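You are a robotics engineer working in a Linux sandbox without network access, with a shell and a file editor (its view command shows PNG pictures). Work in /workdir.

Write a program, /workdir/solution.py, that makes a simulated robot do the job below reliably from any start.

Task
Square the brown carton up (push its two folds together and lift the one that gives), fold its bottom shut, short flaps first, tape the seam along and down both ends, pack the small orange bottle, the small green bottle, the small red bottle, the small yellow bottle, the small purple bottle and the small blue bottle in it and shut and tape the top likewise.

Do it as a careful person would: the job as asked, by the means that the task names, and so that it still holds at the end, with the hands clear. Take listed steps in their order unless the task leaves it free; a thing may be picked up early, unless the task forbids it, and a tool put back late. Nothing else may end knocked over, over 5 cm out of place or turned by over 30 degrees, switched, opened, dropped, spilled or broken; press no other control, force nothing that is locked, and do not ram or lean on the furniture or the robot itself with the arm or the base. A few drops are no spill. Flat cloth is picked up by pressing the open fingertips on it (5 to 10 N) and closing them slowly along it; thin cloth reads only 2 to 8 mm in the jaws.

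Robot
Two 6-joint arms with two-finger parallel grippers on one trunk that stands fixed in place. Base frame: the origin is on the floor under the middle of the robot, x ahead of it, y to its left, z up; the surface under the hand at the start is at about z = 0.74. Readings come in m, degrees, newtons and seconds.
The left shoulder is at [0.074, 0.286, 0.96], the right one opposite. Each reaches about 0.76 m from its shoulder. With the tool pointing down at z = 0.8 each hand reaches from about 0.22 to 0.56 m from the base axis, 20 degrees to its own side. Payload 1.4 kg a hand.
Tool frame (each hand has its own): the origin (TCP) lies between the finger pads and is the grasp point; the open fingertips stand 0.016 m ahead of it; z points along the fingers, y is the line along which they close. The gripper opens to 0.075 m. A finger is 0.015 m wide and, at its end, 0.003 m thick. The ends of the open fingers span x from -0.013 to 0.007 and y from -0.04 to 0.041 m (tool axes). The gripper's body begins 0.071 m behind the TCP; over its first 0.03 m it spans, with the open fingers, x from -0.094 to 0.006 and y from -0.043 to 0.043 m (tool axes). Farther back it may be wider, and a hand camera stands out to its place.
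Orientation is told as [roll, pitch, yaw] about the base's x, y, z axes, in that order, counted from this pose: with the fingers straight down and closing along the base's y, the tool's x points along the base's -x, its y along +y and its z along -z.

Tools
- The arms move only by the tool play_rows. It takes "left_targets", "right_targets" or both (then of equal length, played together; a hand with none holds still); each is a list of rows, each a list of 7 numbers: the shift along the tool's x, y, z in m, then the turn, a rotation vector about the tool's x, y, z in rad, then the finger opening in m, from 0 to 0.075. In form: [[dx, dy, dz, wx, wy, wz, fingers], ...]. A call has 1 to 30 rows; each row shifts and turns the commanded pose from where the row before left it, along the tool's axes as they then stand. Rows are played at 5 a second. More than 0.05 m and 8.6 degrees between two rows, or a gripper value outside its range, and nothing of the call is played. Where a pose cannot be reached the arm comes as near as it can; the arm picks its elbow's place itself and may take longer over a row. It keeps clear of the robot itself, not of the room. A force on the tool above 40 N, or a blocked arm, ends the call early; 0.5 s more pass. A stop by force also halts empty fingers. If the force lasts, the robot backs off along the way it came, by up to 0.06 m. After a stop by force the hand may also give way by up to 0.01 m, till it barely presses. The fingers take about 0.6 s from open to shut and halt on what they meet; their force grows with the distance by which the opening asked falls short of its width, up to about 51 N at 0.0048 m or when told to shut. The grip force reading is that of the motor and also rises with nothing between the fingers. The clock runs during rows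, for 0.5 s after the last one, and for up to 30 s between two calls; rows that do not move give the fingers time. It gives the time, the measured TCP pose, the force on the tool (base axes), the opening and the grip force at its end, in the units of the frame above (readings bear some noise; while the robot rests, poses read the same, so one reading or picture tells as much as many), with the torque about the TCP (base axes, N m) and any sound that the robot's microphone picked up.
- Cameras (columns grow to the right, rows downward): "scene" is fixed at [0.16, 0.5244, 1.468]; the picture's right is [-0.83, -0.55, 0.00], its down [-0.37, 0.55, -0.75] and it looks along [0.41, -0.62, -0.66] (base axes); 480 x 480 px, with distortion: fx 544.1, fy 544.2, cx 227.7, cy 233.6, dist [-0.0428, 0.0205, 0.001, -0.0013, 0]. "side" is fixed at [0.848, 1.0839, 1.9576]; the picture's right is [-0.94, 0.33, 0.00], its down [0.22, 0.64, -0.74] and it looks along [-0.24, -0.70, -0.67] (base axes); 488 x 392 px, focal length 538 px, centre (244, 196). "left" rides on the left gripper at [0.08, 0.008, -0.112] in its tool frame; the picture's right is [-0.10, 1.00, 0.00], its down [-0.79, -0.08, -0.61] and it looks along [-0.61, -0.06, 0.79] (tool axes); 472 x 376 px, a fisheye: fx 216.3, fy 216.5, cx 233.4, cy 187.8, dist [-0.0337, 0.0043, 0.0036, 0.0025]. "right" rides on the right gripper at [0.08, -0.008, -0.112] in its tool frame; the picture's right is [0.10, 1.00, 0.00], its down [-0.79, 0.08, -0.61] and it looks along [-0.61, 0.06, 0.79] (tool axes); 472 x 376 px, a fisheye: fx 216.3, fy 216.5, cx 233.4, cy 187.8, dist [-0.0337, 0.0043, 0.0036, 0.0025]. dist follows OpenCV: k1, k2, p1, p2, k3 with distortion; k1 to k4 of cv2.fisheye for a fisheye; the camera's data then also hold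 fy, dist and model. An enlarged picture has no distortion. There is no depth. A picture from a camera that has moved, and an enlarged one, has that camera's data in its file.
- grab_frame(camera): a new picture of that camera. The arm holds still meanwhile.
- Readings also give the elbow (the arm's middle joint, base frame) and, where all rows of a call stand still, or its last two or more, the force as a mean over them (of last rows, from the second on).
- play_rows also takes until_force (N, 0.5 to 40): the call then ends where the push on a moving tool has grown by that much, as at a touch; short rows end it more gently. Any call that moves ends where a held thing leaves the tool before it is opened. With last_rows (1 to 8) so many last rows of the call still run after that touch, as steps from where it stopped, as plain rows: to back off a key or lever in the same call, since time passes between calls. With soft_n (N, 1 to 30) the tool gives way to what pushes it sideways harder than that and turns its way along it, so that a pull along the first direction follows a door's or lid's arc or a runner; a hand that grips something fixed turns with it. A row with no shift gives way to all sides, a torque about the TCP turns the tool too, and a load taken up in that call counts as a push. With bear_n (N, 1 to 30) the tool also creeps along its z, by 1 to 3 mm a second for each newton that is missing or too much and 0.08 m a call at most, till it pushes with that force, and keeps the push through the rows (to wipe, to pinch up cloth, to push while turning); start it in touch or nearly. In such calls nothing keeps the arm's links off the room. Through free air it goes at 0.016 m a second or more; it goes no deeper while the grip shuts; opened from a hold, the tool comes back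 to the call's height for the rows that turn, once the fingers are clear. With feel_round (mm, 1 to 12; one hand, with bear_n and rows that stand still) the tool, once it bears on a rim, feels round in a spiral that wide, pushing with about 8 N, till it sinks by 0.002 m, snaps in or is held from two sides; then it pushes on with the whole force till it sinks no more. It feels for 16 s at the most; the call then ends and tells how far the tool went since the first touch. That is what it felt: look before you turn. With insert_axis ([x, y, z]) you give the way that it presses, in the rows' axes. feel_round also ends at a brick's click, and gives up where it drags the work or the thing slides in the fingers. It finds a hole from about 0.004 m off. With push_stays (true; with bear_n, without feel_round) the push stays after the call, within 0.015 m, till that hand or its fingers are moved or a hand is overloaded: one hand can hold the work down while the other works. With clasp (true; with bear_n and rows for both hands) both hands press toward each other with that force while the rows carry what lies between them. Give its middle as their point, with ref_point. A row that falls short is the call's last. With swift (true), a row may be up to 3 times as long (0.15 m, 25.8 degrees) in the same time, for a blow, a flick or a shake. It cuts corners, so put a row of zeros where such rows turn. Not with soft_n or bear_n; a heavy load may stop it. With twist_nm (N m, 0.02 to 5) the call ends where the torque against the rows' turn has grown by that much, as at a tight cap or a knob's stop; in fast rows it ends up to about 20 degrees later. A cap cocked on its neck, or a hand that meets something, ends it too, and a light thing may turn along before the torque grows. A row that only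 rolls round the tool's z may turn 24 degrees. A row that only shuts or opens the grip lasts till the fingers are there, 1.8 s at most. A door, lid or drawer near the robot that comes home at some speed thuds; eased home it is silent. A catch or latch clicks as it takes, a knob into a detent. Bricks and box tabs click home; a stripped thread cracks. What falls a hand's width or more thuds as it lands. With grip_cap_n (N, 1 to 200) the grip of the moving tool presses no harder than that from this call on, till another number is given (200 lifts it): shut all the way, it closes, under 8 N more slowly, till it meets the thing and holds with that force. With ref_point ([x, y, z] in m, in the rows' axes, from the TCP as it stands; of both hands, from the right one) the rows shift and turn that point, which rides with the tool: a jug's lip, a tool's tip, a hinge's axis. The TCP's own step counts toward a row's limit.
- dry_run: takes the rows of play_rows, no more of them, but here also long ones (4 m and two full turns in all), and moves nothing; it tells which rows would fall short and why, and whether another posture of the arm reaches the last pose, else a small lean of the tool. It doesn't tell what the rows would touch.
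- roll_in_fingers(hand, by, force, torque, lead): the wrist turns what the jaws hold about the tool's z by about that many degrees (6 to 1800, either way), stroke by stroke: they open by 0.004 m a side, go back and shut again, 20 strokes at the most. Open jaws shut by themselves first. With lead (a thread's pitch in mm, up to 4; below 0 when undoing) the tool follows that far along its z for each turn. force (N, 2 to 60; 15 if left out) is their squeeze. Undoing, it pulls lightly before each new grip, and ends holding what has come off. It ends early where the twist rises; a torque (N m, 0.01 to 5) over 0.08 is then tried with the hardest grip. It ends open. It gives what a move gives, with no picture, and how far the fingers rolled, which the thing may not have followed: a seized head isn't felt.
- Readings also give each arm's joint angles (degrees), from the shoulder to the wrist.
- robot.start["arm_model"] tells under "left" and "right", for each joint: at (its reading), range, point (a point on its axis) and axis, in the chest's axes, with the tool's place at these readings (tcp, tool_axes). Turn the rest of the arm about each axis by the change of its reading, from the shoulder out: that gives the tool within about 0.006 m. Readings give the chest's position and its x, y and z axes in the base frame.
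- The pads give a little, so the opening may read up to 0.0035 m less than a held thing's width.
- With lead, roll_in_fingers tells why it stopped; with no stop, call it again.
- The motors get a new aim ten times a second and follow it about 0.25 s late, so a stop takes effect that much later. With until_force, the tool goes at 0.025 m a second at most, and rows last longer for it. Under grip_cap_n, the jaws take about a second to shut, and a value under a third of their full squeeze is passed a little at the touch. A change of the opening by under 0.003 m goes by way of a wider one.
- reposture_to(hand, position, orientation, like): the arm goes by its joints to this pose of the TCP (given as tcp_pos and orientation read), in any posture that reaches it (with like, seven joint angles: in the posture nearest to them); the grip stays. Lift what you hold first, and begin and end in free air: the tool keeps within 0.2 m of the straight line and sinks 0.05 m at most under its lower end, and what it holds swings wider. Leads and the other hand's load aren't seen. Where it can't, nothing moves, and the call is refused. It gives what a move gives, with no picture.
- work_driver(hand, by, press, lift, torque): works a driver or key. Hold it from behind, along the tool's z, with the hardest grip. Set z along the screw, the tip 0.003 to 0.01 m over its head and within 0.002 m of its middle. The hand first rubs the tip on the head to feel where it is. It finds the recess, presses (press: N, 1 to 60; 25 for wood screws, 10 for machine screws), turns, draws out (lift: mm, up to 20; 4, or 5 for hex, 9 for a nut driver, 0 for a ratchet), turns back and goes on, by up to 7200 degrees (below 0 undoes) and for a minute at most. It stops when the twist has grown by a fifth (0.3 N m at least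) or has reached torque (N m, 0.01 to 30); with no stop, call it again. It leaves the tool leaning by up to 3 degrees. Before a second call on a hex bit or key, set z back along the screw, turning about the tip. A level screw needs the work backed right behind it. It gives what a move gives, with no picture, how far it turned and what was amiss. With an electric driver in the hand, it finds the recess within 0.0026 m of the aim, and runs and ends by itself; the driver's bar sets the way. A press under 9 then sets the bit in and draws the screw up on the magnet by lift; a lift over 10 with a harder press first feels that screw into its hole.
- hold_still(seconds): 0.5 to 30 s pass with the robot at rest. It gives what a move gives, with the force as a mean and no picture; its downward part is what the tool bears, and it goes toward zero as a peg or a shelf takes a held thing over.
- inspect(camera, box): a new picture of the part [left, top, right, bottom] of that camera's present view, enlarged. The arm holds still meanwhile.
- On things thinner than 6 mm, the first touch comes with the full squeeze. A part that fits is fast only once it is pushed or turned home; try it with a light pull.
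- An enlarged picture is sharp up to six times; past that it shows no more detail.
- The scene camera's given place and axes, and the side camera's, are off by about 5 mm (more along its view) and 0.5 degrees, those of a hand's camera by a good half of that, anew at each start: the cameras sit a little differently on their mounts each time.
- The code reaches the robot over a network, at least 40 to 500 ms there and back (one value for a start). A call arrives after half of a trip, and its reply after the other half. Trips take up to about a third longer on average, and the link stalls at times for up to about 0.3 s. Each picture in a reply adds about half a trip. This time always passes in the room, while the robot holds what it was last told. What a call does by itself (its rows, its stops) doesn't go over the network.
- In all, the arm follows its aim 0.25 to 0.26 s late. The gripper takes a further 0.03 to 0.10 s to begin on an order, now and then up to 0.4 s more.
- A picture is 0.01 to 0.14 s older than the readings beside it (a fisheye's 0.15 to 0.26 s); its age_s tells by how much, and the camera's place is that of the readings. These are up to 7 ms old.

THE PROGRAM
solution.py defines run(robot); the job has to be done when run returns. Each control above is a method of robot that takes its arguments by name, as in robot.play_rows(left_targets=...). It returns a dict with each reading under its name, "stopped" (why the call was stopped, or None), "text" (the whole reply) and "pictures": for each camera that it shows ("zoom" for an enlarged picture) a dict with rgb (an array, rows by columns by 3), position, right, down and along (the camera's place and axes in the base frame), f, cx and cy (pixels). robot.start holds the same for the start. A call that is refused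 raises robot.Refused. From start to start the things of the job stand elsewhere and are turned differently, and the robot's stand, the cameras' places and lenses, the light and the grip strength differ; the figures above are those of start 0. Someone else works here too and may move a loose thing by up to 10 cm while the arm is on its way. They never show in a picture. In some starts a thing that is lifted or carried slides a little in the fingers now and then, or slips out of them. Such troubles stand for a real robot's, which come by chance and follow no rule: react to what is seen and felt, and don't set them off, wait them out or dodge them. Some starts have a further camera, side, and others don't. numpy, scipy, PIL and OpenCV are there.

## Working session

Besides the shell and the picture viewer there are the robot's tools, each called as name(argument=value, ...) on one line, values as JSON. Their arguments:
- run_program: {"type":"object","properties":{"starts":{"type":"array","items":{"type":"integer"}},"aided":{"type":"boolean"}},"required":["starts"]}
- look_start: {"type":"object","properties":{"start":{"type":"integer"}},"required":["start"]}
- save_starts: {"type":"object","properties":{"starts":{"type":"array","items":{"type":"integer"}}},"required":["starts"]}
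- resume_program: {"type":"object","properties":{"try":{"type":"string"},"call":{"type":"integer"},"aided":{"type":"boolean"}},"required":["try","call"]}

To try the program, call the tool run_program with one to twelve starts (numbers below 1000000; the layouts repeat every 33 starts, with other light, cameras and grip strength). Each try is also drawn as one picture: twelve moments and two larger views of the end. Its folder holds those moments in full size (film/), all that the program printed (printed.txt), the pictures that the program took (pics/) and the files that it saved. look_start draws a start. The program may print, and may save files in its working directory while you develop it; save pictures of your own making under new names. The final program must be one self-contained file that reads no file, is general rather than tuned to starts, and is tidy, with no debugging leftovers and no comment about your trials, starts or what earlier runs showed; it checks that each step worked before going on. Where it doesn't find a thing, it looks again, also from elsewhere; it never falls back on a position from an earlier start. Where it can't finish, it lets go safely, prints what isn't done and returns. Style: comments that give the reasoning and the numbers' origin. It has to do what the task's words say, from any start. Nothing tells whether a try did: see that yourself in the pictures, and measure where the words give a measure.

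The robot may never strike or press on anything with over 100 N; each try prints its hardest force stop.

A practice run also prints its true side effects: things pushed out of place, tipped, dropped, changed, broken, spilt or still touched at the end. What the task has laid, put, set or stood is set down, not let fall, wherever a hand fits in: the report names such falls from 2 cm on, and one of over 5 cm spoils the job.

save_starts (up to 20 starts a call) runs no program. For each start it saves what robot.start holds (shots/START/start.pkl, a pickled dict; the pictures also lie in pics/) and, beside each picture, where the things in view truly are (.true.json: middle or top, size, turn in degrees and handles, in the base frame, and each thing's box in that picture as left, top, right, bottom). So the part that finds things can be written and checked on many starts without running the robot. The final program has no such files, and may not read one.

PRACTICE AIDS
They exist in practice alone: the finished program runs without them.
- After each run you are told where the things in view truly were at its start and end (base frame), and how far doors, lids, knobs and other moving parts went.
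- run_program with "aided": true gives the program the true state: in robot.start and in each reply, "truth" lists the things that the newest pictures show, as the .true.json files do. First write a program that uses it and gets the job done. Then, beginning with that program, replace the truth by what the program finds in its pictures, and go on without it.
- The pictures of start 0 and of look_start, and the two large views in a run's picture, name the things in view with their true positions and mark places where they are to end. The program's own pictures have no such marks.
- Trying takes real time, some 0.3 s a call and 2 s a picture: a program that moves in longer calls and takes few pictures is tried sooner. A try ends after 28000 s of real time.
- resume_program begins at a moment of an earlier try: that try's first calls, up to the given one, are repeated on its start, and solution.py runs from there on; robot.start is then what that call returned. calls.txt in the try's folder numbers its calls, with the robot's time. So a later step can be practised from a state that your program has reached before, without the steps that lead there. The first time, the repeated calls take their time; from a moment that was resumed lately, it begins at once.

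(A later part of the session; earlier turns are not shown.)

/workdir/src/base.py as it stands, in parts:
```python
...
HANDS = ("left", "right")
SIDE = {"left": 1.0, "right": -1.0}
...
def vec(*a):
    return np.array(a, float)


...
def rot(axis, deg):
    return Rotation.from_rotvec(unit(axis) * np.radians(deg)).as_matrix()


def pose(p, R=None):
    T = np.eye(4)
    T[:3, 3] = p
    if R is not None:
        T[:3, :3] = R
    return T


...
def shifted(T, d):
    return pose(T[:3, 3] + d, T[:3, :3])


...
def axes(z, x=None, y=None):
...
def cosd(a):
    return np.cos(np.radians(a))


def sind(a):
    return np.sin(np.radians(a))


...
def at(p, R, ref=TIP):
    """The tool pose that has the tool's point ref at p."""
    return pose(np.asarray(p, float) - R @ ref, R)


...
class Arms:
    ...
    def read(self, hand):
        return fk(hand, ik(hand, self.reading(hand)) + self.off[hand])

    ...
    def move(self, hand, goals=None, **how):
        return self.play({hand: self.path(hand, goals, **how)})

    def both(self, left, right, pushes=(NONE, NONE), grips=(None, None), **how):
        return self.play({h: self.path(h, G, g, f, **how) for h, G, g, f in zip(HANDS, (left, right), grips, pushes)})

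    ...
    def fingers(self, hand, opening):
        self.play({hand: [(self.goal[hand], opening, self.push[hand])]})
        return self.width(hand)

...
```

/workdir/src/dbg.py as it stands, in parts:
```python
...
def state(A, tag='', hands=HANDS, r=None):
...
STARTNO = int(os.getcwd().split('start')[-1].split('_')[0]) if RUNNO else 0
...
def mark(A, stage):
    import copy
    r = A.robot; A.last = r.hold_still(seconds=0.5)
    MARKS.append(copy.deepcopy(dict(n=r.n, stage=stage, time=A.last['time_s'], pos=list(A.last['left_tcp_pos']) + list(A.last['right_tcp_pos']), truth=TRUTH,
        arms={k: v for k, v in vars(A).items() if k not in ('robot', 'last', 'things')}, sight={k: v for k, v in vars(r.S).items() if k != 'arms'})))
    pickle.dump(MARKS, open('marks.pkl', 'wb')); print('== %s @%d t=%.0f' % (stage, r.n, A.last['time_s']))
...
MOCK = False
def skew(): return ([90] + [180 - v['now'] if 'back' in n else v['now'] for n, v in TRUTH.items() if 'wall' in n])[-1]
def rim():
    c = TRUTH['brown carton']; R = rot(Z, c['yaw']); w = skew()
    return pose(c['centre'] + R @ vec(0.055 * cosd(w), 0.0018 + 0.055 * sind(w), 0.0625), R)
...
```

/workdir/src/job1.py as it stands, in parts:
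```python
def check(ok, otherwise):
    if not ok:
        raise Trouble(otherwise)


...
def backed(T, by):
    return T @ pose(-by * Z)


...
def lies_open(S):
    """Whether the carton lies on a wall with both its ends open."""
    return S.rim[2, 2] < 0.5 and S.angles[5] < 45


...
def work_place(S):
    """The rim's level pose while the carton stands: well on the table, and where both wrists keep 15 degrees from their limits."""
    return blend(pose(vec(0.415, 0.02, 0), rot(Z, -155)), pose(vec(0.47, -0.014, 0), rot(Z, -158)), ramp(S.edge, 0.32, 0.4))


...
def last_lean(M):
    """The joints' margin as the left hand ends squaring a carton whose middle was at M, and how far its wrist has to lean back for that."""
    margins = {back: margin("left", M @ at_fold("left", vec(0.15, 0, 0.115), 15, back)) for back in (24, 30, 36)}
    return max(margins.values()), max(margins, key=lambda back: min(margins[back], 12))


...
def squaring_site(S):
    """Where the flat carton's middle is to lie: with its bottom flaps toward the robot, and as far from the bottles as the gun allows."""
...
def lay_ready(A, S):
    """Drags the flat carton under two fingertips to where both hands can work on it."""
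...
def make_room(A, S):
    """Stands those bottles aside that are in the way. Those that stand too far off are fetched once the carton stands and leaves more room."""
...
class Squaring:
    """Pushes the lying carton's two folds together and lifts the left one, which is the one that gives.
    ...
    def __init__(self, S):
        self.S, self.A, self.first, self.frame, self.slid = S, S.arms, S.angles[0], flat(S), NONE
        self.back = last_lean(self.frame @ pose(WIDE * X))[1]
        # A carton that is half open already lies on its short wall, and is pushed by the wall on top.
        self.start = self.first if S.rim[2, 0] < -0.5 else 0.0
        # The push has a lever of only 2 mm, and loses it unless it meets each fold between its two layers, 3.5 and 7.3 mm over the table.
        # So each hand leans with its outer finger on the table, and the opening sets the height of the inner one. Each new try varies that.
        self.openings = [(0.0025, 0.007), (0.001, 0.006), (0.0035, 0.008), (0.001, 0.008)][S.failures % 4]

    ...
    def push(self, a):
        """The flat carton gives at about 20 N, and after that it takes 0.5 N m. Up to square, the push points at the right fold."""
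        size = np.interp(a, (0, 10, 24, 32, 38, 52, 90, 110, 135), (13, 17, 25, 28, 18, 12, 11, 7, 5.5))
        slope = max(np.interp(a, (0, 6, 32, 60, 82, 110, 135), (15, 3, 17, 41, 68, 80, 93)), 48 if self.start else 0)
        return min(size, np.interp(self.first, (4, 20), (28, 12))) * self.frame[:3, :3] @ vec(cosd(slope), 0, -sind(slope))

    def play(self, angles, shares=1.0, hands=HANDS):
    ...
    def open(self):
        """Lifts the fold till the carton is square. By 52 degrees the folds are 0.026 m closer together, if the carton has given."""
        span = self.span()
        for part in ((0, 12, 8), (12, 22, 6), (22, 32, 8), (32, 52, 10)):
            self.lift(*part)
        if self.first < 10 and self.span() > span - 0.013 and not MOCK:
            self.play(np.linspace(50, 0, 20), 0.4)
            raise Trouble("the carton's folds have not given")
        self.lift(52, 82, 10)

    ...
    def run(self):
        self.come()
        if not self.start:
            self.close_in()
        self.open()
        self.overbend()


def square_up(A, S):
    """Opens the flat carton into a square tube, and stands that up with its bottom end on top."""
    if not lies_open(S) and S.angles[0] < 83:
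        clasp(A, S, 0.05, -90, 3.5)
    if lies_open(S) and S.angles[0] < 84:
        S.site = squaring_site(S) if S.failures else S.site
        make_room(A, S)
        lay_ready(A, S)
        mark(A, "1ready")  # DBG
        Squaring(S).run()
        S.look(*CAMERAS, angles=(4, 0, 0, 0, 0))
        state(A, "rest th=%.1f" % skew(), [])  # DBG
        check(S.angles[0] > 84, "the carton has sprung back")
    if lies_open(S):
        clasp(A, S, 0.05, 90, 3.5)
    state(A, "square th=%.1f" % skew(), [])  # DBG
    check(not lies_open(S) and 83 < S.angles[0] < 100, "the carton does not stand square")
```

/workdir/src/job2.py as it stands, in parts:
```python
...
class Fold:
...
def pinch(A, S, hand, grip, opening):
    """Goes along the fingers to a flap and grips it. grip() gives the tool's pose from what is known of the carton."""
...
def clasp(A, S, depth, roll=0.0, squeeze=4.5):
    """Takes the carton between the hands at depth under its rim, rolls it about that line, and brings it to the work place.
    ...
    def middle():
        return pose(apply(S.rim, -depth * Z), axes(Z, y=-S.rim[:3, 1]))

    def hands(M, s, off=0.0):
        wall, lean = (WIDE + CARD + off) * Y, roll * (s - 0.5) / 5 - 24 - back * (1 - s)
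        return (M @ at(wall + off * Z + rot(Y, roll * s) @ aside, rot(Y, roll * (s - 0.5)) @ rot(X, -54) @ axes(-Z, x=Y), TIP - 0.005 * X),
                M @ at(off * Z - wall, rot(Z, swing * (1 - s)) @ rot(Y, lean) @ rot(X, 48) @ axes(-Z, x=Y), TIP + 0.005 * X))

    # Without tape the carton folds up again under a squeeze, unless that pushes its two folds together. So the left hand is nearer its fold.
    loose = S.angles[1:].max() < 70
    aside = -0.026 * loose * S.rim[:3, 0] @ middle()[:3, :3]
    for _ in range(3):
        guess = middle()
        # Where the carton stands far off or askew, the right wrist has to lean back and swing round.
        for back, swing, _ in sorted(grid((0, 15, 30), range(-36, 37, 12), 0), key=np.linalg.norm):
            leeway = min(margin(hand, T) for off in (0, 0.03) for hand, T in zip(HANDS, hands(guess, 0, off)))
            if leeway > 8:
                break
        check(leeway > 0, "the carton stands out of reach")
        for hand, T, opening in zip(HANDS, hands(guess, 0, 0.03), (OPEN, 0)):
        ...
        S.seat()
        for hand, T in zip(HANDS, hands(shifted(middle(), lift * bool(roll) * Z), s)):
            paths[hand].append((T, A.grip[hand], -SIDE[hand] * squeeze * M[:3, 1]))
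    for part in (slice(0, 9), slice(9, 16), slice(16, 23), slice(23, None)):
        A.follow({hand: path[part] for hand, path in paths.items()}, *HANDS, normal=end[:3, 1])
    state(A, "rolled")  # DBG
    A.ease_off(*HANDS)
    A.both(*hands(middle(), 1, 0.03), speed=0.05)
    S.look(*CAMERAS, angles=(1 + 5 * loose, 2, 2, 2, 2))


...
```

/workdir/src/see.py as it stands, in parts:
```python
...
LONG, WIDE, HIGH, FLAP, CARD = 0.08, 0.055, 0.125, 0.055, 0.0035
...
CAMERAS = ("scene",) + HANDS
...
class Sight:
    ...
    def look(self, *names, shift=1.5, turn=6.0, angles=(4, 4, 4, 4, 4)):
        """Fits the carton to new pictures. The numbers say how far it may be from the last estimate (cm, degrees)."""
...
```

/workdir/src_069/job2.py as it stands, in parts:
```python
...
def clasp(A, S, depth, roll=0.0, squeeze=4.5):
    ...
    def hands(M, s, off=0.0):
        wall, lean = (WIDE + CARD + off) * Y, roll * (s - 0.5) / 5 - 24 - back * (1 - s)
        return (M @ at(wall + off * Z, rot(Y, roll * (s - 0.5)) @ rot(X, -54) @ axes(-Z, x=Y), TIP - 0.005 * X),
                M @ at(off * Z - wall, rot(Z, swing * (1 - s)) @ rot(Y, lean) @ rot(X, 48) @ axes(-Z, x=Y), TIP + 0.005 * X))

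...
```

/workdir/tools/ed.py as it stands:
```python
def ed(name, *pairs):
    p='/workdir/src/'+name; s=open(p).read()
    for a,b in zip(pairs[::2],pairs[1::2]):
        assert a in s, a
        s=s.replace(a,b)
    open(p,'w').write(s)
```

```bash
cd /workdir/tools; cat ed.py; python3 - <<'EOF'
import re
p='/workdir/src/job1.py'; s=open(p).read()
def rep(a,b):
    global s
    assert s.count(a)==1,(a,s.count(a)); s=s.replace(a,b)
rep('''        size = np.interp(a, (0, 10, 24, 32, 38, 52, 90, 110, 135), (13, 17, 25, 28, 18, 12, 11, 7, 5.5))
''','''        size = np.interp(a, (0, 10, 22, 32, 40, 52, 90, 110, 135), (13, 17, 23, 16 if self.given else 28, 14, 12, 11, 7, 5.5))
''')
rep('''        self.back = last_lean(self.frame @ pose(WIDE * X))[1]
''','''        self.back, self.given = last_lean(self.frame @ pose(WIDE * X))[1], self.first > 10
''')
rep('''        """Lifts the fold till the carton is square. By 52 degrees the folds are 0.026 m closer together, if the carton has given."""
        span = self.span()
        for part in ((0, 12, 8), (12, 22, 6), (22, 32, 8), (32, 52, 10)):
            self.lift(*part)
''','''        """Lifts the fold till the carton is square. If it has given, its folds are 0.005 m closer together by 22 degrees, and 0.026 m by 52."""
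        span = self.span()
        for part in ((0, 12, 8), (12, 22, 6), (22, 27, 4), (27, 32, 4), (32, 52, 10)):
            self.lift(*part)
            self.given |= self.span() < span - 0.0065
''')
i=s.index('def square_up')
s=s[:i]+'''def true_up(A, S):
    """Draws a standing tube that has folded up a little square again, by its two long flaps."""
    def grip(hand, rim, square):
        crease = rim @ pose(-SIDE[hand] * WIDE * vec(cosd(square), sind(square), 0))
        return crease @ at(vec(0.047, -SIDE[hand] * CARD / 2, 0.03), rot(Y, 37) @ axes(-Z, x=X))

    def draw(squares, lifts, force):
        A.play({hand: [(grip(hand, shifted(rim, lift * Z), a), 0, -SIDE[hand] * force * rim[:3, :3] @ vec(-sind(a), cosd(a), 0))
                       for a, lift in np.broadcast(squares, lifts)] for hand in HANDS})
        state(A, "drawn th=%.1f" % skew())  # DBG

    pinch(A, S, "right", lambda: grip("right", S.rim, S.angles[0]), 0.04)
    S.rim = shifted(work_place(S), S.rim[2, 3] * Z)
    A.move("right", grip("right", S.rim, S.angles[0]), speed=0.05, spin=20)
    pinch(A, S, "left", lambda: grip("left", S.rim, S.angles[0]), 0.04)
    rim, first, S.angles[0] = S.rim, S.angles[0], 90
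    draw(np.linspace(first, 135, 18), np.linspace(0, 0.02, 18).clip(max=0.005), 5)
    A.robot.hold_still(seconds=20)
    draw(np.linspace(130, 90, 10), 0.005, 0)
    A.both(*(grip(hand, rim, 90) for hand in HANDS), (-Z, -Z), speed=0.03)
    for hand in HANDS:
        A.fingers(hand, 0.04)
    A.both(*(backed(A.goal[hand], 0.06) for hand in HANDS))
    S.look(*CAMERAS)


def square_up(A, S):
    """Opens the flat carton into a square tube, and stands that up with its bottom end on top."""
    if lies_open(S) and S.angles[0] < 84:
        S.site = squaring_site(S) if S.failures else S.site
        make_room(A, S)
        lay_ready(A, S)
        mark(A, "1ready")  # DBG
        Squaring(S).run()
        S.look(*CAMERAS, angles=(4, 0, 0, 0, 0))
        state(A, "rest th=%.1f" % skew(), [])  # DBG
        check(S.angles[0] > 84, "the carton has sprung back")
    if lies_open(S):
        mark(A, "1open")  # DBG
        clasp(A, S, 0.05, 90, 3.5)
        state(A, "stood th=%.1f est %.1f" % (skew(), S.angles[0]), [])  # DBG
    check(not lies_open(S), "the carton has not stood up")
    if abs(S.angles[0] - 90) > 5:
        mark(A, "1skew")  # DBG
        true_up(A, S)
    state(A, "square th=%.1f" % skew(), [])  # DBG
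    check(abs(S.angles[0] - 90) < 8, "the carton has not stayed square")
'''
open(p,'w').write(s)
p='/workdir/src/job2.py'; s=open(p).read()
rep('''wall + off * Z + rot(Y, roll * s) @ aside, rot''','''wall + off * Z, rot''')
rep('''    # Without tape the carton folds up again under a squeeze, unless that pushes its two folds together. So the left hand is nearer its fold.
    loose = S.angles[1:].max() < 70
    aside = -0.026 * loose * S.rim[:3, 0] @ middle()[:3, :3]
''','')
rep('''    S.look(*CAMERAS, angles=(1 + 5 * loose, 2, 2, 2, 2))''','''    # A carton without tape may have folded up a little under the squeeze.
    S.look(*CAMERAS, angles=(6 if S.angles[1:].max() < 70 else 1, 2, 2, 2, 2))''')
open(p,'w').write(s)
EOF
sed -i 's/^TRIES = .*/TRIES = 4/' ../src/devrun.py; cat ../src/dbg.py | cut -c1-240 | head -70; awk '/^class Sight/,0' ../src/see.py
```

```text
def ed(name, *pairs):
    p='/workdir/src/'+name; s=open(p).read()
    for a,b in zip(pairs[::2],pairs[1::2]):
        assert a in s, a
        s=s.replace(a,b)
    open(p,'w').write(s)


# ---- practice helpers ----
import pickle, time
np.set_printoptions(precision=4, suppress=True, linewidth=200)
TRUTH = {}
def truth(r):
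    for t in r.get('truth', []): TRUTH.pop(t['name'], None); TRUTH[t['name']] = t
    return {t['name']: t for t in r.get('truth', [])}
def zoom(robot, cam, P, half=0.15):
    c = robot.start['pictures'].get(cam) if cam in ('scene', 'side') else None
    if c is None:
        c = CAMS.get(cam) if cam in ('scene', 'side') else None
    if c is None:
        c = CAMS[cam] = robot.grab_frame(camera=cam)['pictures'][cam]
    q = project(c, P); h = c['f'] * half / np.linalg.norm(np.asarray(P) - c['position'])
    H, W = c['rgb'].shape[:2]
    q = np.clip(q, h, [W - h, H - h])
    r = robot.inspect(camera=cam, box=[int(max(q[0] - h, 0)), int(max(q[1] - h, 0)), int(min(q[0] + h, W)), int(min(q[1] + h, H))])
    return r
CAMS = {}
def state(A, tag='', hands=HANDS, r=None):
    t = TRUTH
    s = '%s #%d' % (tag, A.robot.n)
    for h in hands:
        e = -A.miss(h) * 1000
        w = np.degrees(rotvec(A.read(h)[:3, :3] @ A.goal[h][:3, :3].T))
        s += ' | %s e(%.0f %.0f %.0f; %.0f %.0f %.0f) F(%.1f %.1f %.1f) w%.1f' % (h[0], *e, *w, *A.force(h), A.width(h) * 1000)
    c = truth(A.last).get('brown carton')
    if c: s += ' | C %s y%.0f t%.0f' % (c['centre'], c.get('yaw', 999), c.get('tilt', 999))
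    for n, v in sorted(truth(A.last).items()):
        if 'wall' in n and ' W' not in s: s += ' W%.0f' % (180 - v['now'] if 'back' in n else v['now'])
        if 'flap' in n and abs(v['now']) > 2: s += ' %s%.0f' % (''.join(w[0] for w in n.split()[2:]).replace('bf', 'B').replace('tf', 'T'), v['now'])
    g = t.get('blue tape gun')
    if g and abs(g['centre'][2] - 0.769) > 0.001: s += ' | G %s y%.0f t%.0f' % (g['centre'], g['yaw'], g['tilt'])
    for l in A.last['text'].split('\n'):
        if not l.startswith(('left_', 'right_', 'chest', 'time_s', 'stop', 'left hand out', 'right hand out')) and 'joints allow' not in l: s += '\n      > ' + l
    print(s)
import os
RUNNO = int(os.path.basename(os.getcwd()).split('_')[0]) if '/runs/' in os.getcwd() else 0
STARTNO = int(os.getcwd().split('start')[-1].split('_')[0]) if RUNNO else 0
VAR = STARTNO // 33 % 4
class Logged:
    def __init__(s, robot):
        s.r = robot; s.start = robot.start; s.Refused = robot.Refused; s.f = open('log.pkl', 'wb'); s.A = s.S = None; s.n = 0; s.stage = None
    def __getattr__(s, name):
        def call(**k):
            r = getattr(s.r, name)(**k); s.n += 1
            truth(r)
            pickle.dump(dict(name=name, args=k, n=s.n, wall=time.time(), stage=s.stage, reply={a: b for a, b in r.items() if a != 'pictures'}, arms=s.A and {k: v for k, v in vars(s.A).items() if k not in ('robot', 'last', 'things')}, truth=
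            return r
        return call
def begin(robot):
    import json, glob
    for f in glob.glob('/workdir/shots/%d/pics/*.true.json' % (STARTNO % 33)): truth({'truth': json.load(open(f))['things']})
    robot = Logged(robot); truth(robot.start); robot.A = Arms(robot); robot.S = Sight(robot.A); first = None
    if robot.start['time_s'] > 0:
        for p in sorted(glob.glob('/workdir/runs/*_start%d/marks.pkl' % STARTNO)):
            for l in pickle.load(open(p, 'rb')):
                if abs(l['time'] - robot.start['time_s']) < 2.5 and np.abs(np.subtract(l['pos'], robot.start['left_tcp_pos'] + robot.start['right_tcp_pos'])).max() < 0.004:
                    vars(robot.A).update(l['arms']); TRUTH.update(l['truth']); vars(robot.S).update(l['sight']); robot.A.heard = ''; robot.S.packed = robot.S.packed if isinstance(robot.S.packed, dict) else dict.fromkeys(robot.S.packed, NONE
        for p in sorted(glob.glob('/workdir/runs/*_start%d/marks.pkl' % STARTNO))[::-1] if not first else ():
            f = open(p.replace('marks', 'log'), 'rb')
            while not first:
                try: l = pickle.load(f)
                except Exception: break
                r = l['reply']
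                if 'left_tcp_pos' in r and abs(r['time_s'] - robot.start['time_s']) < 2.5 and np.abs(np.subtract(r['left_tcp_pos'] + r['right_tcp_pos'], robot.start['left_tcp_pos'] + robot.start['right_tcp_pos'])).max() < 0.004:
                    vars(robot.A).update(l['arms']); TRUTH.update(l['truth']); vars(robot.S).update(l['sight']); robot.n = l['n']; robot.A.rebase(*HANDS)
                    first = [m for m in pickle.load(open(p, 'rb')) if m['n'] <= l['n']][-1]['stage'] + '!'
class Sight:
    """Keeps track of the things on the table, and of how far the three cameras are from where they are said to be."""

    def __init__(self, arms):
        self.arms, arms.things = arms, self.things
        # The table's near edge (x), and how far to the right (y) it is sure to go on before it ends at a wall.
        self.edge, self.wall = None, -0.5
        self.site, self.gun, self.gun_home = None, None, None
        self.failures, self.chance = 0, np.random.default_rng(0)
        self.bottles, self.fallen, self.moved, self.packed, self.taken = {}, {}, [], {}, {}
        # The carton: its upper rim's pose, the angles of its walls and its eight flaps, and other states that it may be in after a failure.
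        self.rim, self.angles, self.maybe = None, np.zeros(9), []
        self.scene_off, self.mounts, self.casts = np.zeros(6), {hand: {} for hand in HANDS}, {name: [] for name in CAMERAS}
        # The scene camera is off by about 0.5 cm and 0.5 degrees, and each joint by 1.5 degrees.
        self.doubt = np.diag(np.r_[np.full(6, 0.6), np.full(12, 1.5)] ** 2)

    def changed(self, change):
        """The carton's rim and angles after a change. While it lies on a short wall, it is the long walls that turn."""
        return nudged(self.rim, change) @ pose(NONE, rot(Z, -change[6] * (abs(self.rim[2, 0]) > 0.5))), self.angles + change[6:15]

    def solids(self, change=np.zeros(15)):
        rim, a = self.changed(change)
        return placed(rim, panels(a[0], a[1:5], a[5:]))

    def things(self):
        """All that stands in an arm's way."""
        things = [bottle_solid(p) for p in self.bottles.values()] + [(shifted(M, ROUND * Z), vec(TALL / 2, ROUND, ROUND)) for M in self.fallen.values()]
        things.append((pose(vec(0.5, self.wall - 0.2, 1)), vec(1, 0.2, 1)))
        home = self.gun if self.gun_home is None else self.gun_home
        if self.edge is not None:
            # The instruction card leans back from 0.4 m behind the table's edge.
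            things.append((pose(vec(self.edge + 0.45, 0, TABLE + 0.11), rot(Y, 20)), vec(0.01, 0.22, 0.125)))
        if home is not None:
            # The job's part of the table ends with the tape gun. Further left lie other things, such as folded shirts.
            things.append((pose(vec(self.edge + 0.33, home[1, 3] + 0.425, TABLE)), vec(0.3, 0.3, 0.05)))
        return things + ([] if self.gun is None else gun_solids(self.gun)) + ([] if self.rim is None else self.solids())

    def corrected(self, name, cam, change=np.zeros(6)):
        if name in HANDS:
            q = ik(name, self.arms.read(name))
            M = fk(name, q + change) @ inv(fk(name, q - self.arms.off[name]))
        else:
            M = nudged(pose(cam["position"]), self.scene_off + change) @ pose(-np.asarray(cam["position"]))
        return dict(cam, position=apply(M, cam["position"]), **{k: M[:3, :3] @ cam[k] for k in ("right", "down", "along")})

    def picture(self, name):
        """A new picture, in which what the arms hide is marked as not clear."""
        cam = sorted_out(self.arms.robot.grab_frame(camera=name)["pictures"][name], self.casts[name])
        if name in HANDS:
            T, errors = self.arms.reading(name), self.mounts[name]
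            # Something dark behind a finger spoils that measure, so it is the median over all the places that the hand has looked from.
            if self.arms.width(name) > OPEN - 0.0006:
                errors[tuple(np.round(T[:3, 3] / 0.03))] = mount_error(cam, T)
            cam["position"] = cam["position"] + T[:3, :3] @ np.median(list(errors.values()) or [NONE], axis=0)
        for hand in set(HANDS) - {name}:
            for p, r in zip(*body(hand, self.arms.read(hand))):
                depth = (p - cam["position"]) @ cam["along"]
                if r > 0.035 and depth > 0.08:
                    cv2.circle(cam["clear"], project(cam, p).clip(-9999, 9999).astype(int), int(0.036 * cam["f"] / np.linalg.norm(p - cam["position"])), 0, -1)
        return cam

    def view(self, name):
        return self.corrected(name, self.picture(name))

    def seat(self):
        """Sets the carton's model down on the table."""
        low = min(T[2, 3] - np.abs(T[2, :3]) @ half for T, half in self.solids())
        self.rim = shifted(self.rim, (TABLE - low) * Z)

    def find(self, cam):
        """Moves the carton, in its present shape, to where it best covers the card in a picture."""
        P = edge_points(self.solids())[::7]
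        middle = (P.min(0) + P.max(0)) / 2
        marks = [("card", middle * Z + size * (P - middle), weight) for size, weight in ((0.93, 1), (1.2, -0.5))]
        self.rim = match([cam], marks, (self.edge, -0.3, -90), (self.edge + 0.38, 0.4, 90))[0] @ shifted(self.rim, -level(middle))

    def fit(self, views, prior, reaches):
        """Fits the carton's edges and the cameras' errors to pictures: the share of its outline found, the changes, their weights."""
        x = np.zeros(33)
        for reach in reaches:
            solids = self.solids(x[:15])
            P = edge_points(solids)
            moved = [edge_points(self.solids(x[:15] + 0.05 * k)) for k in np.eye(15)]
            H, g, counts = prior.copy(), -prior @ x, []
            for name, view in views.items():
                own = slice(15 + 6 * CAMERAS.index(name), 21 + 6 * CAMERAS.index(name))
                cam = self.corrected(name, view, x[own])
                i, normal, offset, weight, seen = edge_offsets(cam, solids, reach)
                q, J = project(cam, P[i]), np.zeros((33, len(i)))
                J[:15] = [((project(cam, M[i]) - q) * normal).sum(1) / 0.05 for M in moved]
                J[own] = [((project(self.corrected(name, view, x[own] + 0.05 * k), P[i]) - q) * normal).sum(1) / 0.05 for k in np.eye(6)]
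                counts.append(((weight[seen] > 0.4).sum(), seen.sum() + 5))
                weight = weight / (1 + reach) ** 2
                H, g = H + J * weight @ J.T, g + J * weight @ offset
            x = x + np.linalg.solve(H, g)
        found, expected = np.transpose(counts)
        return (found.sum() / expected.sum() + max(found / expected)) / 2, x, H, self.rim, self.angles

    def look(self, *names, shift=1.5, turn=6.0, angles=(4, 4, 4, 4, 4)):
        """Fits the carton to new pictures. The numbers say how far it may be from the last estimate (cm, degrees)."""
        self.seat()
        if MOCK and self.rim is not None and (self.gun is not None or self.bottles or self.packed): self.arms.robot.n += len(names); return {}  # DBG
        views = {n: self.picture(n) for n in names}
        prior = np.diag(np.r_[shift, shift, 0, 0, 0, turn, angles, np.zeros(22)] ** 2 + 1e-6)
        # An arm's error changes with its posture and with the play in its joints.
        drift = np.r_[np.zeros(6), np.tile(vec(0.3, 0.3, 0.3, 0.8, 0.8, 0.8), 2)] * np.repeat([n in names for n in CAMERAS], 6)
        prior[15:, 15:] = self.doubt + np.diag(drift ** 2)
        prior, guesses, best = np.linalg.inv(prior), [(self.rim, self.angles)] + self.maybe, (-1,)
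        # A fit that begins 14 pixels wide may be drawn off by the drawings on the instruction card, so a poor one is begun again at 5.
        # If still little of its outline is where it should be, a loose carton is searched for all over the table.
        for name, first, poor in [(None, 0, 0.6), (None, 3, 0.75)] + [(name, 0, 0.6) for name in names]:
            for self.rim, self.angles in guesses if best[0] < poor else ():
                if name:
                    self.find(self.corrected(name, views[name]))
                other = self.fit(views, prior, (14, 10, 7, 5, 3.5, 2.5, 1.8, 1.3)[first:])
                if best[0] > 0: print("   refind", name, round(best[0], 2), round(other[0], 2))  # DBG
                best = other if other[0] > best[0] + (0.1 if name or first else 0.03) else best
        share, x, H, self.rim, self.angles = best
        if share < 0.3:
            report(self, views, share)  # DBG
            raise Trouble("the carton is not to be seen as it should be")
        (self.rim, self.angles), self.maybe = self.changed(x), []
        self.scene_off, self.doubt = self.scene_off + x[15:21], np.linalg.inv(H)[15:, 15:]
        for h, change in zip(HANDS, x[21:].reshape(2, 6)):
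            self.arms.correct(h, self.arms.off[h] + change)
        report(self, views, share)  # DBG
        return {name: self.corrected(name, view) for name, view in views.items()}
```

```bash
cd /workdir/tools; cat mm; timeout 400 ./mm 0 2 2>&1 | tail -8 | cut -c1-200; ./dev 2; tail -2 ../solution.py
```

```text
#!/bin/bash
# mm a b : two mocks side by side (SKIP=1 jumps over the squaring)
cd /workdir/tools; for n in "$@"; do python3 mock.py $n > /tmp/m$n 2>&1 & done; wait; for n in "$@"; do cat /tmp/m$n; done
   spot [ 0.372 -0.22   0.858] [ 0.459 -0.362  0.74 ] 0.017 [ -9.  25. 104.  30.  90.  -0.]
   spot [ 0.453 -0.28   0.858] [ 0.519 -0.302  0.74 ] 0.018 [-0. 36. 87. 37. 90. -0.]
   spot [ 0.534 -0.174  0.858] [ 0.519 -0.437  0.74 ] 0.015 [-17.  41.  79.  40.  90.   0.]
   call 93 after dragged: arms, plate, things [ -3.  92. 118.]
   twist 122 18 1ready a0 th=2.0 span 264
   twist 123 18 1ready a12 th=2.0 span 266
0surv(21 10) 1squa(21 7) 1read(21 17)
mock 2 ok 231 s 131 calls, cpu 20
TRIES = 4
STOP = 2
```

```bash
cd /workdir/tools; sed -i 's/    if abs(S.angles\[0\] - 90) > 5:/    if abs(S.angles[0] - 90) > 5 or MOCK:/' ../src/job1.py; ./dev 2; timeout 400 ./mm 0 2 2>&1 | tail -22 | cut -c1-200; cat final
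```

```text
   parted 166 [7. 0.] [-8.  2.] 1skew pinched
   call 166 after pinched: arms, plate, things [ -9.  72. 210.]
   parted 170 [10.  0.] [-8.  2.] 1skew pinched
   call 170 after pinched: arms, plate, things [ -8.  77. 267.]
   parted 172 [10.  0.] [-8.  2.] 1skew pinched
   call 172 after pinched: arms, plate, things [ -8.  84. 225.]
   parted 174 [6. 0.] [-8.  2.] 1skew pinched
   call 174 after pinched: arms, plate, things [  -8.   91. 1000.]
   parted 176 [9. 0.] [-8.  2.] 1skew pinched
   call 176 after pinched: arms, plate, things [ -9.  62. 195.]
   parted 179 [11.  0.] [-8.  2.] 1skew drawn th=2.0
   call 179 after drawn th=2.0: arms, plate, things [ -8.  72. 193.]
   parted 181 [9. 0.] [-8.  2.] 1skew drawn th=2.0
   call 181 after drawn th=2.0: arms, plate, things [ -8.  89. 196.]
   parted 183 [3. 0.] [-8.  2.] 1skew drawn th=2.0
   call 183 after drawn th=2.0: arms, plate, things [  -8.   89. 1000.]
   parted 185 [4. 0.] [-8.  2.] 1skew drawn th=2.0
   call 185 after drawn th=2.0: arms, plate, things [  -8.   89. 1000.]
   parted 187 [12.  0.] [-8.  2.] 1skew drawn th=2.0
   call 187 after drawn th=2.0: arms, plate, things [ -8.  73. 173.]
0surv(21 10) 1squa(21 7) 1read(34 17) 1open(21 17) 1skew(10 45)
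mock 2 ok 272 s 159 calls, cpu 24
#!/usr/bin/env python3
"""builds the finished solution.py"""
import re,subprocess
t=''.join(open('/workdir/src/'+f).read() for f in ('head.py','base.py','see.py','job1.py','job2.py','main.py'))
t=''.join(l for l in t.splitlines(True) if '# DBG' not in l)
for a in (' or MOCK','MOCK or ',' and not MOCK',' if not MOCK else S.edge'): t=t.replace(a,'')
t=re.sub(r'\n{4,}','\n\n\n',t); t=re.sub(r'([^\n])\n\ndef ',r'\1\n\n\ndef ',t)
assert not re.search('MOCK|TRUTH|DBG|robot\.n\b',t)
open('/workdir/solution.py','w').write(t); compile(t,'s','exec'); print(t.count('\n'),'lines',max(map(len,t.split('\n'))))
subprocess.run('python3 -m pyflakes /workdir/solution.py',shell=True)
```

```bash
cd /workdir/tools; python3 - <<'EOF'
from ed import ed
ed('job1.py','''0.03), rot(Y, 37) @ axes(-Z, x=X))''','''0.03), rot(X, 6 * SIDE[hand]) @ rot(Y, 37) @ axes(-Z, x=X))''')
EOF
./dev 2; timeout 400 ./mm 0 2 2>&1 | grep -v spot | tail -22 | cut -c1-200
```

```text
   anchored left 3 [0. 0.] None
   anchored right 7 [0. 0.] None
   call 46 after down: arms, plate, things [ 8. 79. 43.]
   call 124 after pinched: arms, plate, things [  1.  66. 161.]
   call 127 after drawn th=2.0: arms, plate, things [  4.  76. 158.]
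0surv(22 12) 1squa(21 35) 1read(28 17) 1open(22 21) 1skew(17 47)
mock 0 ok 205 s 112 calls, cpu 17
   anchored left 3 [0. 0.] None
   anchored right 8 [0. 0.] None
   call 93 after dragged: arms, plate, things [ -3.  92. 118.]
   twist 122 18 1ready a0 th=2.0 span 264
   twist 123 18 1ready a12 th=2.0 span 266
   call 175 after pinched: arms, plate, things [  1.  66. 193.]
   call 178 after drawn th=2.0: arms, plate, things [  4.  76. 191.]
0surv(21 10) 1squa(21 7) 1read(34 17) 1open(21 17) 1skew(17 47)
mock 2 ok 267 s 158 calls, cpu 25
```

```bash
cd /workdir/tools; python3 - <<'EOF'
from ed import ed
ed('job1.py','''    if abs(S.angles[0] - 90) > 5 or MOCK:
''','''    if STARTNO % 3 == 0: S.angles[0] = min(S.angles[0], 84.9)  # DBG
    if abs(S.angles[0] - 90) > 5 or MOCK:
''')
EOF
./dev 2
```

```text
(no output)
```

run_program(starts=[4026,4033,4035,4038,4042,4051,4028,4030,4045,4048,4055,4057], aided=true)

```text
start 4026: the program ran to its end; ended at 402 s after 246 calls; force stops 0; side effects: none; picture: runs/074_start4026/film.png
truly, at the start (base frame, m): brown carton middle [0.419, 0.122, 0.742], turned -71.0 degrees; small orange bottle middle [0.522, -0.324, 0.793], turned -30.0 degrees; brown carton inside top [0.365, 0.103, 0.798], turned -71.0 degrees; small green bottle middle [0.388, -0.162, 0.793], turned 78.0 degrees; small red bottle middle [0.478, -0.145, 0.793], turned 131.0 degrees; small yellow bottle middle [0.643, -0.293, 0.793], turned 147.0 degrees; small purple bottle middle [0.565, -0.209, 0.793], turned 109.0 degrees; small blue bottle middle [0.374, -0.272, 0.793], turned -164.0 degrees; brown carton back bottom flap middle [0.369, -0.012, 0.749], turned to 0.0 degrees (shut 90.0, open 0.0); brown carton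 front bottom flap middle [0.333, 0.092, 0.742], turned to 0.0 degrees (shut 90.0, open 0.0); brown carton left bottom flap middle [0.328, 0.117, 0.748], turned to 0.0 degrees (shut 90.0, open 0.0); brown carton back wall middle [0.455, 0.018, 0.749], turned to 178.0 degrees (shut 90.0, open 0.0); brown carton left wall middle [0.41, 0.146, 0.748], turned to 2.0 degrees (shut 90.0, open 0.0); brown carton back top flap middle [0.54, 0.048, 0.749], turned to 0.0 degrees (shut 90.0, open 0.0); brown carton left top flap middle [0.492, 0.174, 0.748], turned to 0.0 degrees (shut 90.0, open 0.0); brown carton front top flap middle [0.504, 0.152, 0.742], turned to 0.0 degrees (shut 90.0, open 0.0)
truly, at the end (base frame, m): brown carton middle [0.367, 0.074, 0.858], turned -155.0 degrees; small orange bottle middle [0.522, -0.324, 0.793], turned -30.0 degrees; brown carton inside top [0.392, 0.023, 0.915], turned -155.0 degrees; small green bottle middle [0.421, -0.303, 0.793], turned 56.0 degrees; small red bottle middle [0.455, -0.379, 0.793], turned 100.0 degrees; small yellow bottle middle [0.643, -0.293, 0.793], turned 147.0 degrees; small purple bottle middle [0.561, -0.238, 0.793], turned 106.0 degrees; small blue bottle middle [0.353, -0.288, 0.793], turned -167.0 degrees; brown carton right bottom flap middle [0.318, -0.011, 0.945], turned to -1.1 degrees (shut 90.0, open 0.0); brown carton front bottom flap middle [0.367, 0.075, 0.949], turned to -1.0 degrees (shut 90.0, open 0.0); brown carton back bottom flap middle [0.417, -0.028, 0.949], turned to -1.5 degrees (shut 90.0, open 0.0); brown carton right wall middle [0.318, -0.011, 0.858], turned to 90.8 degrees (shut 90.0, open 0.0); brown carton back wall middle [0.417, -0.028, 0.858], turned to 89.2 degrees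 (shut 90.0, open 0.0); brown carton left bottom flap middle [0.466, 0.058, 0.945], turned to 0.0 degrees (shut 90.0, open 0.0); brown carton left wall middle [0.467, 0.058, 0.858], turned to 90.8 degrees (shut 90.0, open 0.0); brown carton right top flap middle [0.319, -0.011, 0.772], turned to 1.3 degrees (shut 90.0, open 0.0)
truly, parts that move: brown carton back bottom flap turns from 90 (shut) to 0 (open) degrees: 0 at the start, -6.2 to 0 on the way, -1.5 at the end; brown carton front bottom flap turns from 90 (shut) to 0 (open) degrees: 0 at the start, -6.6 to 1.2 on the way, -1 at the end; brown carton left bottom flap turns from 90 (shut) to 0 (open) degrees: 0 at the start, 0 to 0 on the way, 0 at the end; brown carton back wall turns from 90 (shut) to 0 (open) degrees: 178 at the start, 45 to 178 on the way, 89.2 at the end; brown carton left wall turns from 90 (shut) to 0 (open) degrees: 2 at the start, 2 to 135 on the way, 90.8 at the end; brown carton back top flap turns from 90 (shut) to 0 (open) degrees: 0 at the start, 0 to 0.8 on the way, 0.8 at the end; brown carton left top flap turns from 90 (shut) to 0 (open) degrees: 0 at the start, 0 to 0 on the way, 0 at the end; brown carton front top flap turns from 90 (shut) to 0 (open) degrees: 0 at the start, 0 to 0.3 on the way, 0.3 at the end

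start 4033: the program ran to its end; ended at 325 s after 182 calls; force stops 0; side effects: none; picture: runs/074_start4033/film.png
truly, at the start (base frame, m): brown carton middle [0.516, 0.222, 0.742], turned -89.0 degrees; small orange bottle middle [0.537, -0.028, 0.793], turned -47.0 degrees; brown carton inside top [0.46, 0.221, 0.798], turned -89.0 degrees; small green bottle middle [0.524, -0.229, 0.793], turned -102.0 degrees; small red bottle middle [0.485, -0.144, 0.793], turned -139.0 degrees; small yellow bottle middle [0.625, -0.043, 0.793], turned 105.0 degrees; small purple bottle middle [0.587, -0.113, 0.793], turned 99.0 degrees; small blue bottle middle [0.728, -0.116, 0.793], turned 96.0 degrees; brown carton back bottom flap middle [0.428, 0.11, 0.749], turned to 0.0 degrees (shut 90.0, open 0.0); brown carton front bottom flap middle [0.425, 0.22, 0.742], turned to 0.0 degrees (shut 90.0, open 0.0); brown carton left bottom flap middle [0.429, 0.245, 0.748], turned to 0.0 degrees (shut 90.0, open 0.0); brown carton back wall middle [0.519, 0.112, 0.749], turned to 178.0 degrees (shut 90.0, open 0.0); brown carton left wall middle [0.516, 0.247, 0.748], turned to 2.0 degrees (shut 90.0, open 0.0); brown carton back top flap middle [0.61, 0.114, 0.749], turned to 0.0 degrees (shut 90.0, open 0.0); brown carton left top flap middle [0.602, 0.249, 0.748], turned to 0.0 degrees (shut 90.0, open 0.0); brown carton front top flap middle [0.607, 0.224, 0.742], turned to 0.0 degrees (shut 90.0, open 0.0)
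truly, at the end (base frame, m): brown carton middle [0.446, 0.041, 0.858], turned -159.0 degrees; small orange bottle middle [0.578, -0.34, 0.793], turned -81.0 degrees; brown carton inside top [0.467, -0.012, 0.915], turned -159.0 degrees; small green bottle middle [0.55, -0.266, 0.793], turned -107.0 degrees; small red bottle middle [0.456, -0.282, 0.793], turned -157.0 degrees; small yellow bottle middle [0.538, -0.407, 0.793], turned 67.0 degrees; small purple bottle middle [0.482, -0.352, 0.793], turned 50.0 degrees; small blue bottle middle [0.728, -0.116, 0.793], turned 96.0 degrees; brown carton back bottom flap middle [0.486, -0.066, 0.949], turned to 0.0 degrees (shut 90.0, open 0.0); brown carton back wall middle [0.486, -0.066, 0.858], turned to 91.0 degrees (shut 90.0, open 0.0); brown carton front bottom flap middle [0.447, 0.04, 0.949], turned to 1.4 degrees (shut 90.0, open 0.0); brown carton left bottom flap middle [0.543, 0.017, 0.945], turned to 0.0 degrees (shut 90.0, open 0.0); brown carton right bottom flap middle [0.39, -0.042, 0.945], turned to 0.1 degrees (shut 90.0, open 0.0); brown carton left wall middle [0.543, 0.017, 0.858], turned to 89.0 degrees (shut 90.0, open 0.0); brown carton right wall middle [0.39, -0.042, 0.858], turned to 89.0 degrees (shut 90.0, open 0.0); brown carton front top flap middle [0.446, 0.041, 0.768], turned to 0.2 degrees (shut 90.0, open 0.0)
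truly, parts that move: brown carton back bottom flap turns from 90 (shut) to 0 (open) degrees: 0 at the start, 0 to 0 on the way, 0 at the end; brown carton front bottom flap turns from 90 (shut) to 0 (open) degrees: 0 at the start, 0 to 1.4 on the way, 1.4 at the end; brown carton left bottom flap turns from 90 (shut) to 0 (open) degrees: 0 at the start, 0 to 0 on the way, 0 at the end; brown carton back wall turns from 90 (shut) to 0 (open) degrees: 178 at the start, 45 to 178 on the way, 91 at the end; brown carton left wall turns from 90 (shut) to 0 (open) degrees: 2 at the start, 2 to 135 on the way, 89 at the end; brown carton back top flap turns from 90 (shut) to 0 (open) degrees: 0 at the start, 0 to 0.1 on the way, 0.1 at the end; brown carton left top flap turns from 90 (shut) to 0 (open) degrees: 0 at the start, 0 to 0 on the way, 0 at the end; brown carton front top flap turns from 90 (shut) to 0 (open) degrees: 0 at the start, 0 to 0.2 on the way, 0.2 at the end

start 4035: the program ran to its end; ended at 657 s after 373 calls; force stops 1, the hardest at 40 N; side effects: none; picture: runs/074_start4035/film.png
truly, at the start (base frame, m): brown carton middle [0.476, 0.033, 0.742], turned -53.0 degrees; small orange bottle middle [0.356, -0.273, 0.793], turned -139.0 degrees; brown carton inside top [0.431, -0.001, 0.798], turned -53.0 degrees; small green bottle middle [0.598, -0.404, 0.793], turned -34.0 degrees; small red bottle middle [0.486, -0.217, 0.793], turned -124.0 degrees; small yellow bottle middle [0.502, -0.371, 0.793], turned 31.0 degrees; small purple bottle middle [0.632, -0.187, 0.793], turned -146.0 degrees; small blue bottle middle [0.574, -0.261, 0.793], turned 24.0 degrees; brown carton left bottom flap middle [0.392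, 0.0, 0.748], turned to 0.0 degrees (shut 90.0, open 0.0); brown carton front bottom flap middle [0.404, -0.022, 0.742], turned to 0.0 degrees (shut 90.0, open 0.0); brown carton left wall middle [0.461, 0.053, 0.748], turned to 2.0 degrees (shut 90.0, open 0.0); brown carton back bottom flap middle [0.471, -0.109, 0.749], turned to 0.0 degrees (shut 90.0, open 0.0); brown carton left top flap middle [0.53, 0.106, 0.748], turned to 0.0 degrees (shut 90.0, open 0.0); brown carton back wall middle [0.543, -0.054, 0.749], turned to 178.0 degrees (shut 90.0, open 0.0); brown carton front top flap middle [0.548, 0.088, 0.742], turned to 0.0 degrees (shut 90.0, open 0.0); blue tape gun middle [0.509, 0.222, 0.769], turned 4.0 degrees
truly, at the end (base frame, m): brown carton middle [0.397, -0.126, 0.742], turned -61.0 degrees; small orange bottle middle [0.351, -0.408, 0.793], turned -166.0 degrees; brown carton inside top [0.347, -0.153, 0.798], turned -61.0 degrees; small green bottle middle [0.431, -0.483, 0.793], turned -6.0 degrees; small red bottle middle [0.391, -0.468, 0.793], turned -132.0 degrees; small yellow bottle middle [0.61, -0.488, 0.793], turned 23.0 degrees; small purple bottle middle [0.351, -0.488, 0.793], turned 148.0 degrees; small blue bottle middle [0.61, -0.104, 0.793], turned -50.0 degrees; brown carton back bottom flap middle [0.351, -0.231, 0.83], turned to 0.0 degrees (shut 90.0, open 0.0); brown carton right bottom flap middle [0.376, -0.27, 0.785], turned to 0.2 degrees (shut 90.0, open 0.0); brown carton back wall middle [0.431, -0.188, 0.83], turned to 129.9 degrees (shut 90.0, open 0.0); brown carton right wall middle [0.453, -0.228, 0.785], turned to 50.1 degrees (shut 90.0, open 0.0); brown carton left bottom flap middle [0.299, -0.127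, 0.787], turned to 0.0 degrees (shut 90.0, open 0.0); brown carton front bottom flap middle [0.317, -0.169, 0.742], turned to 0.1 degrees (shut 90.0, open 0.0); brown carton back top flap middle [0.511, -0.144, 0.83], turned to 0.0 degrees (shut 90.0, open 0.0); brown carton left wall middle [0.375, -0.085, 0.787], turned to 50.1 degrees (shut 90.0, open 0.0)
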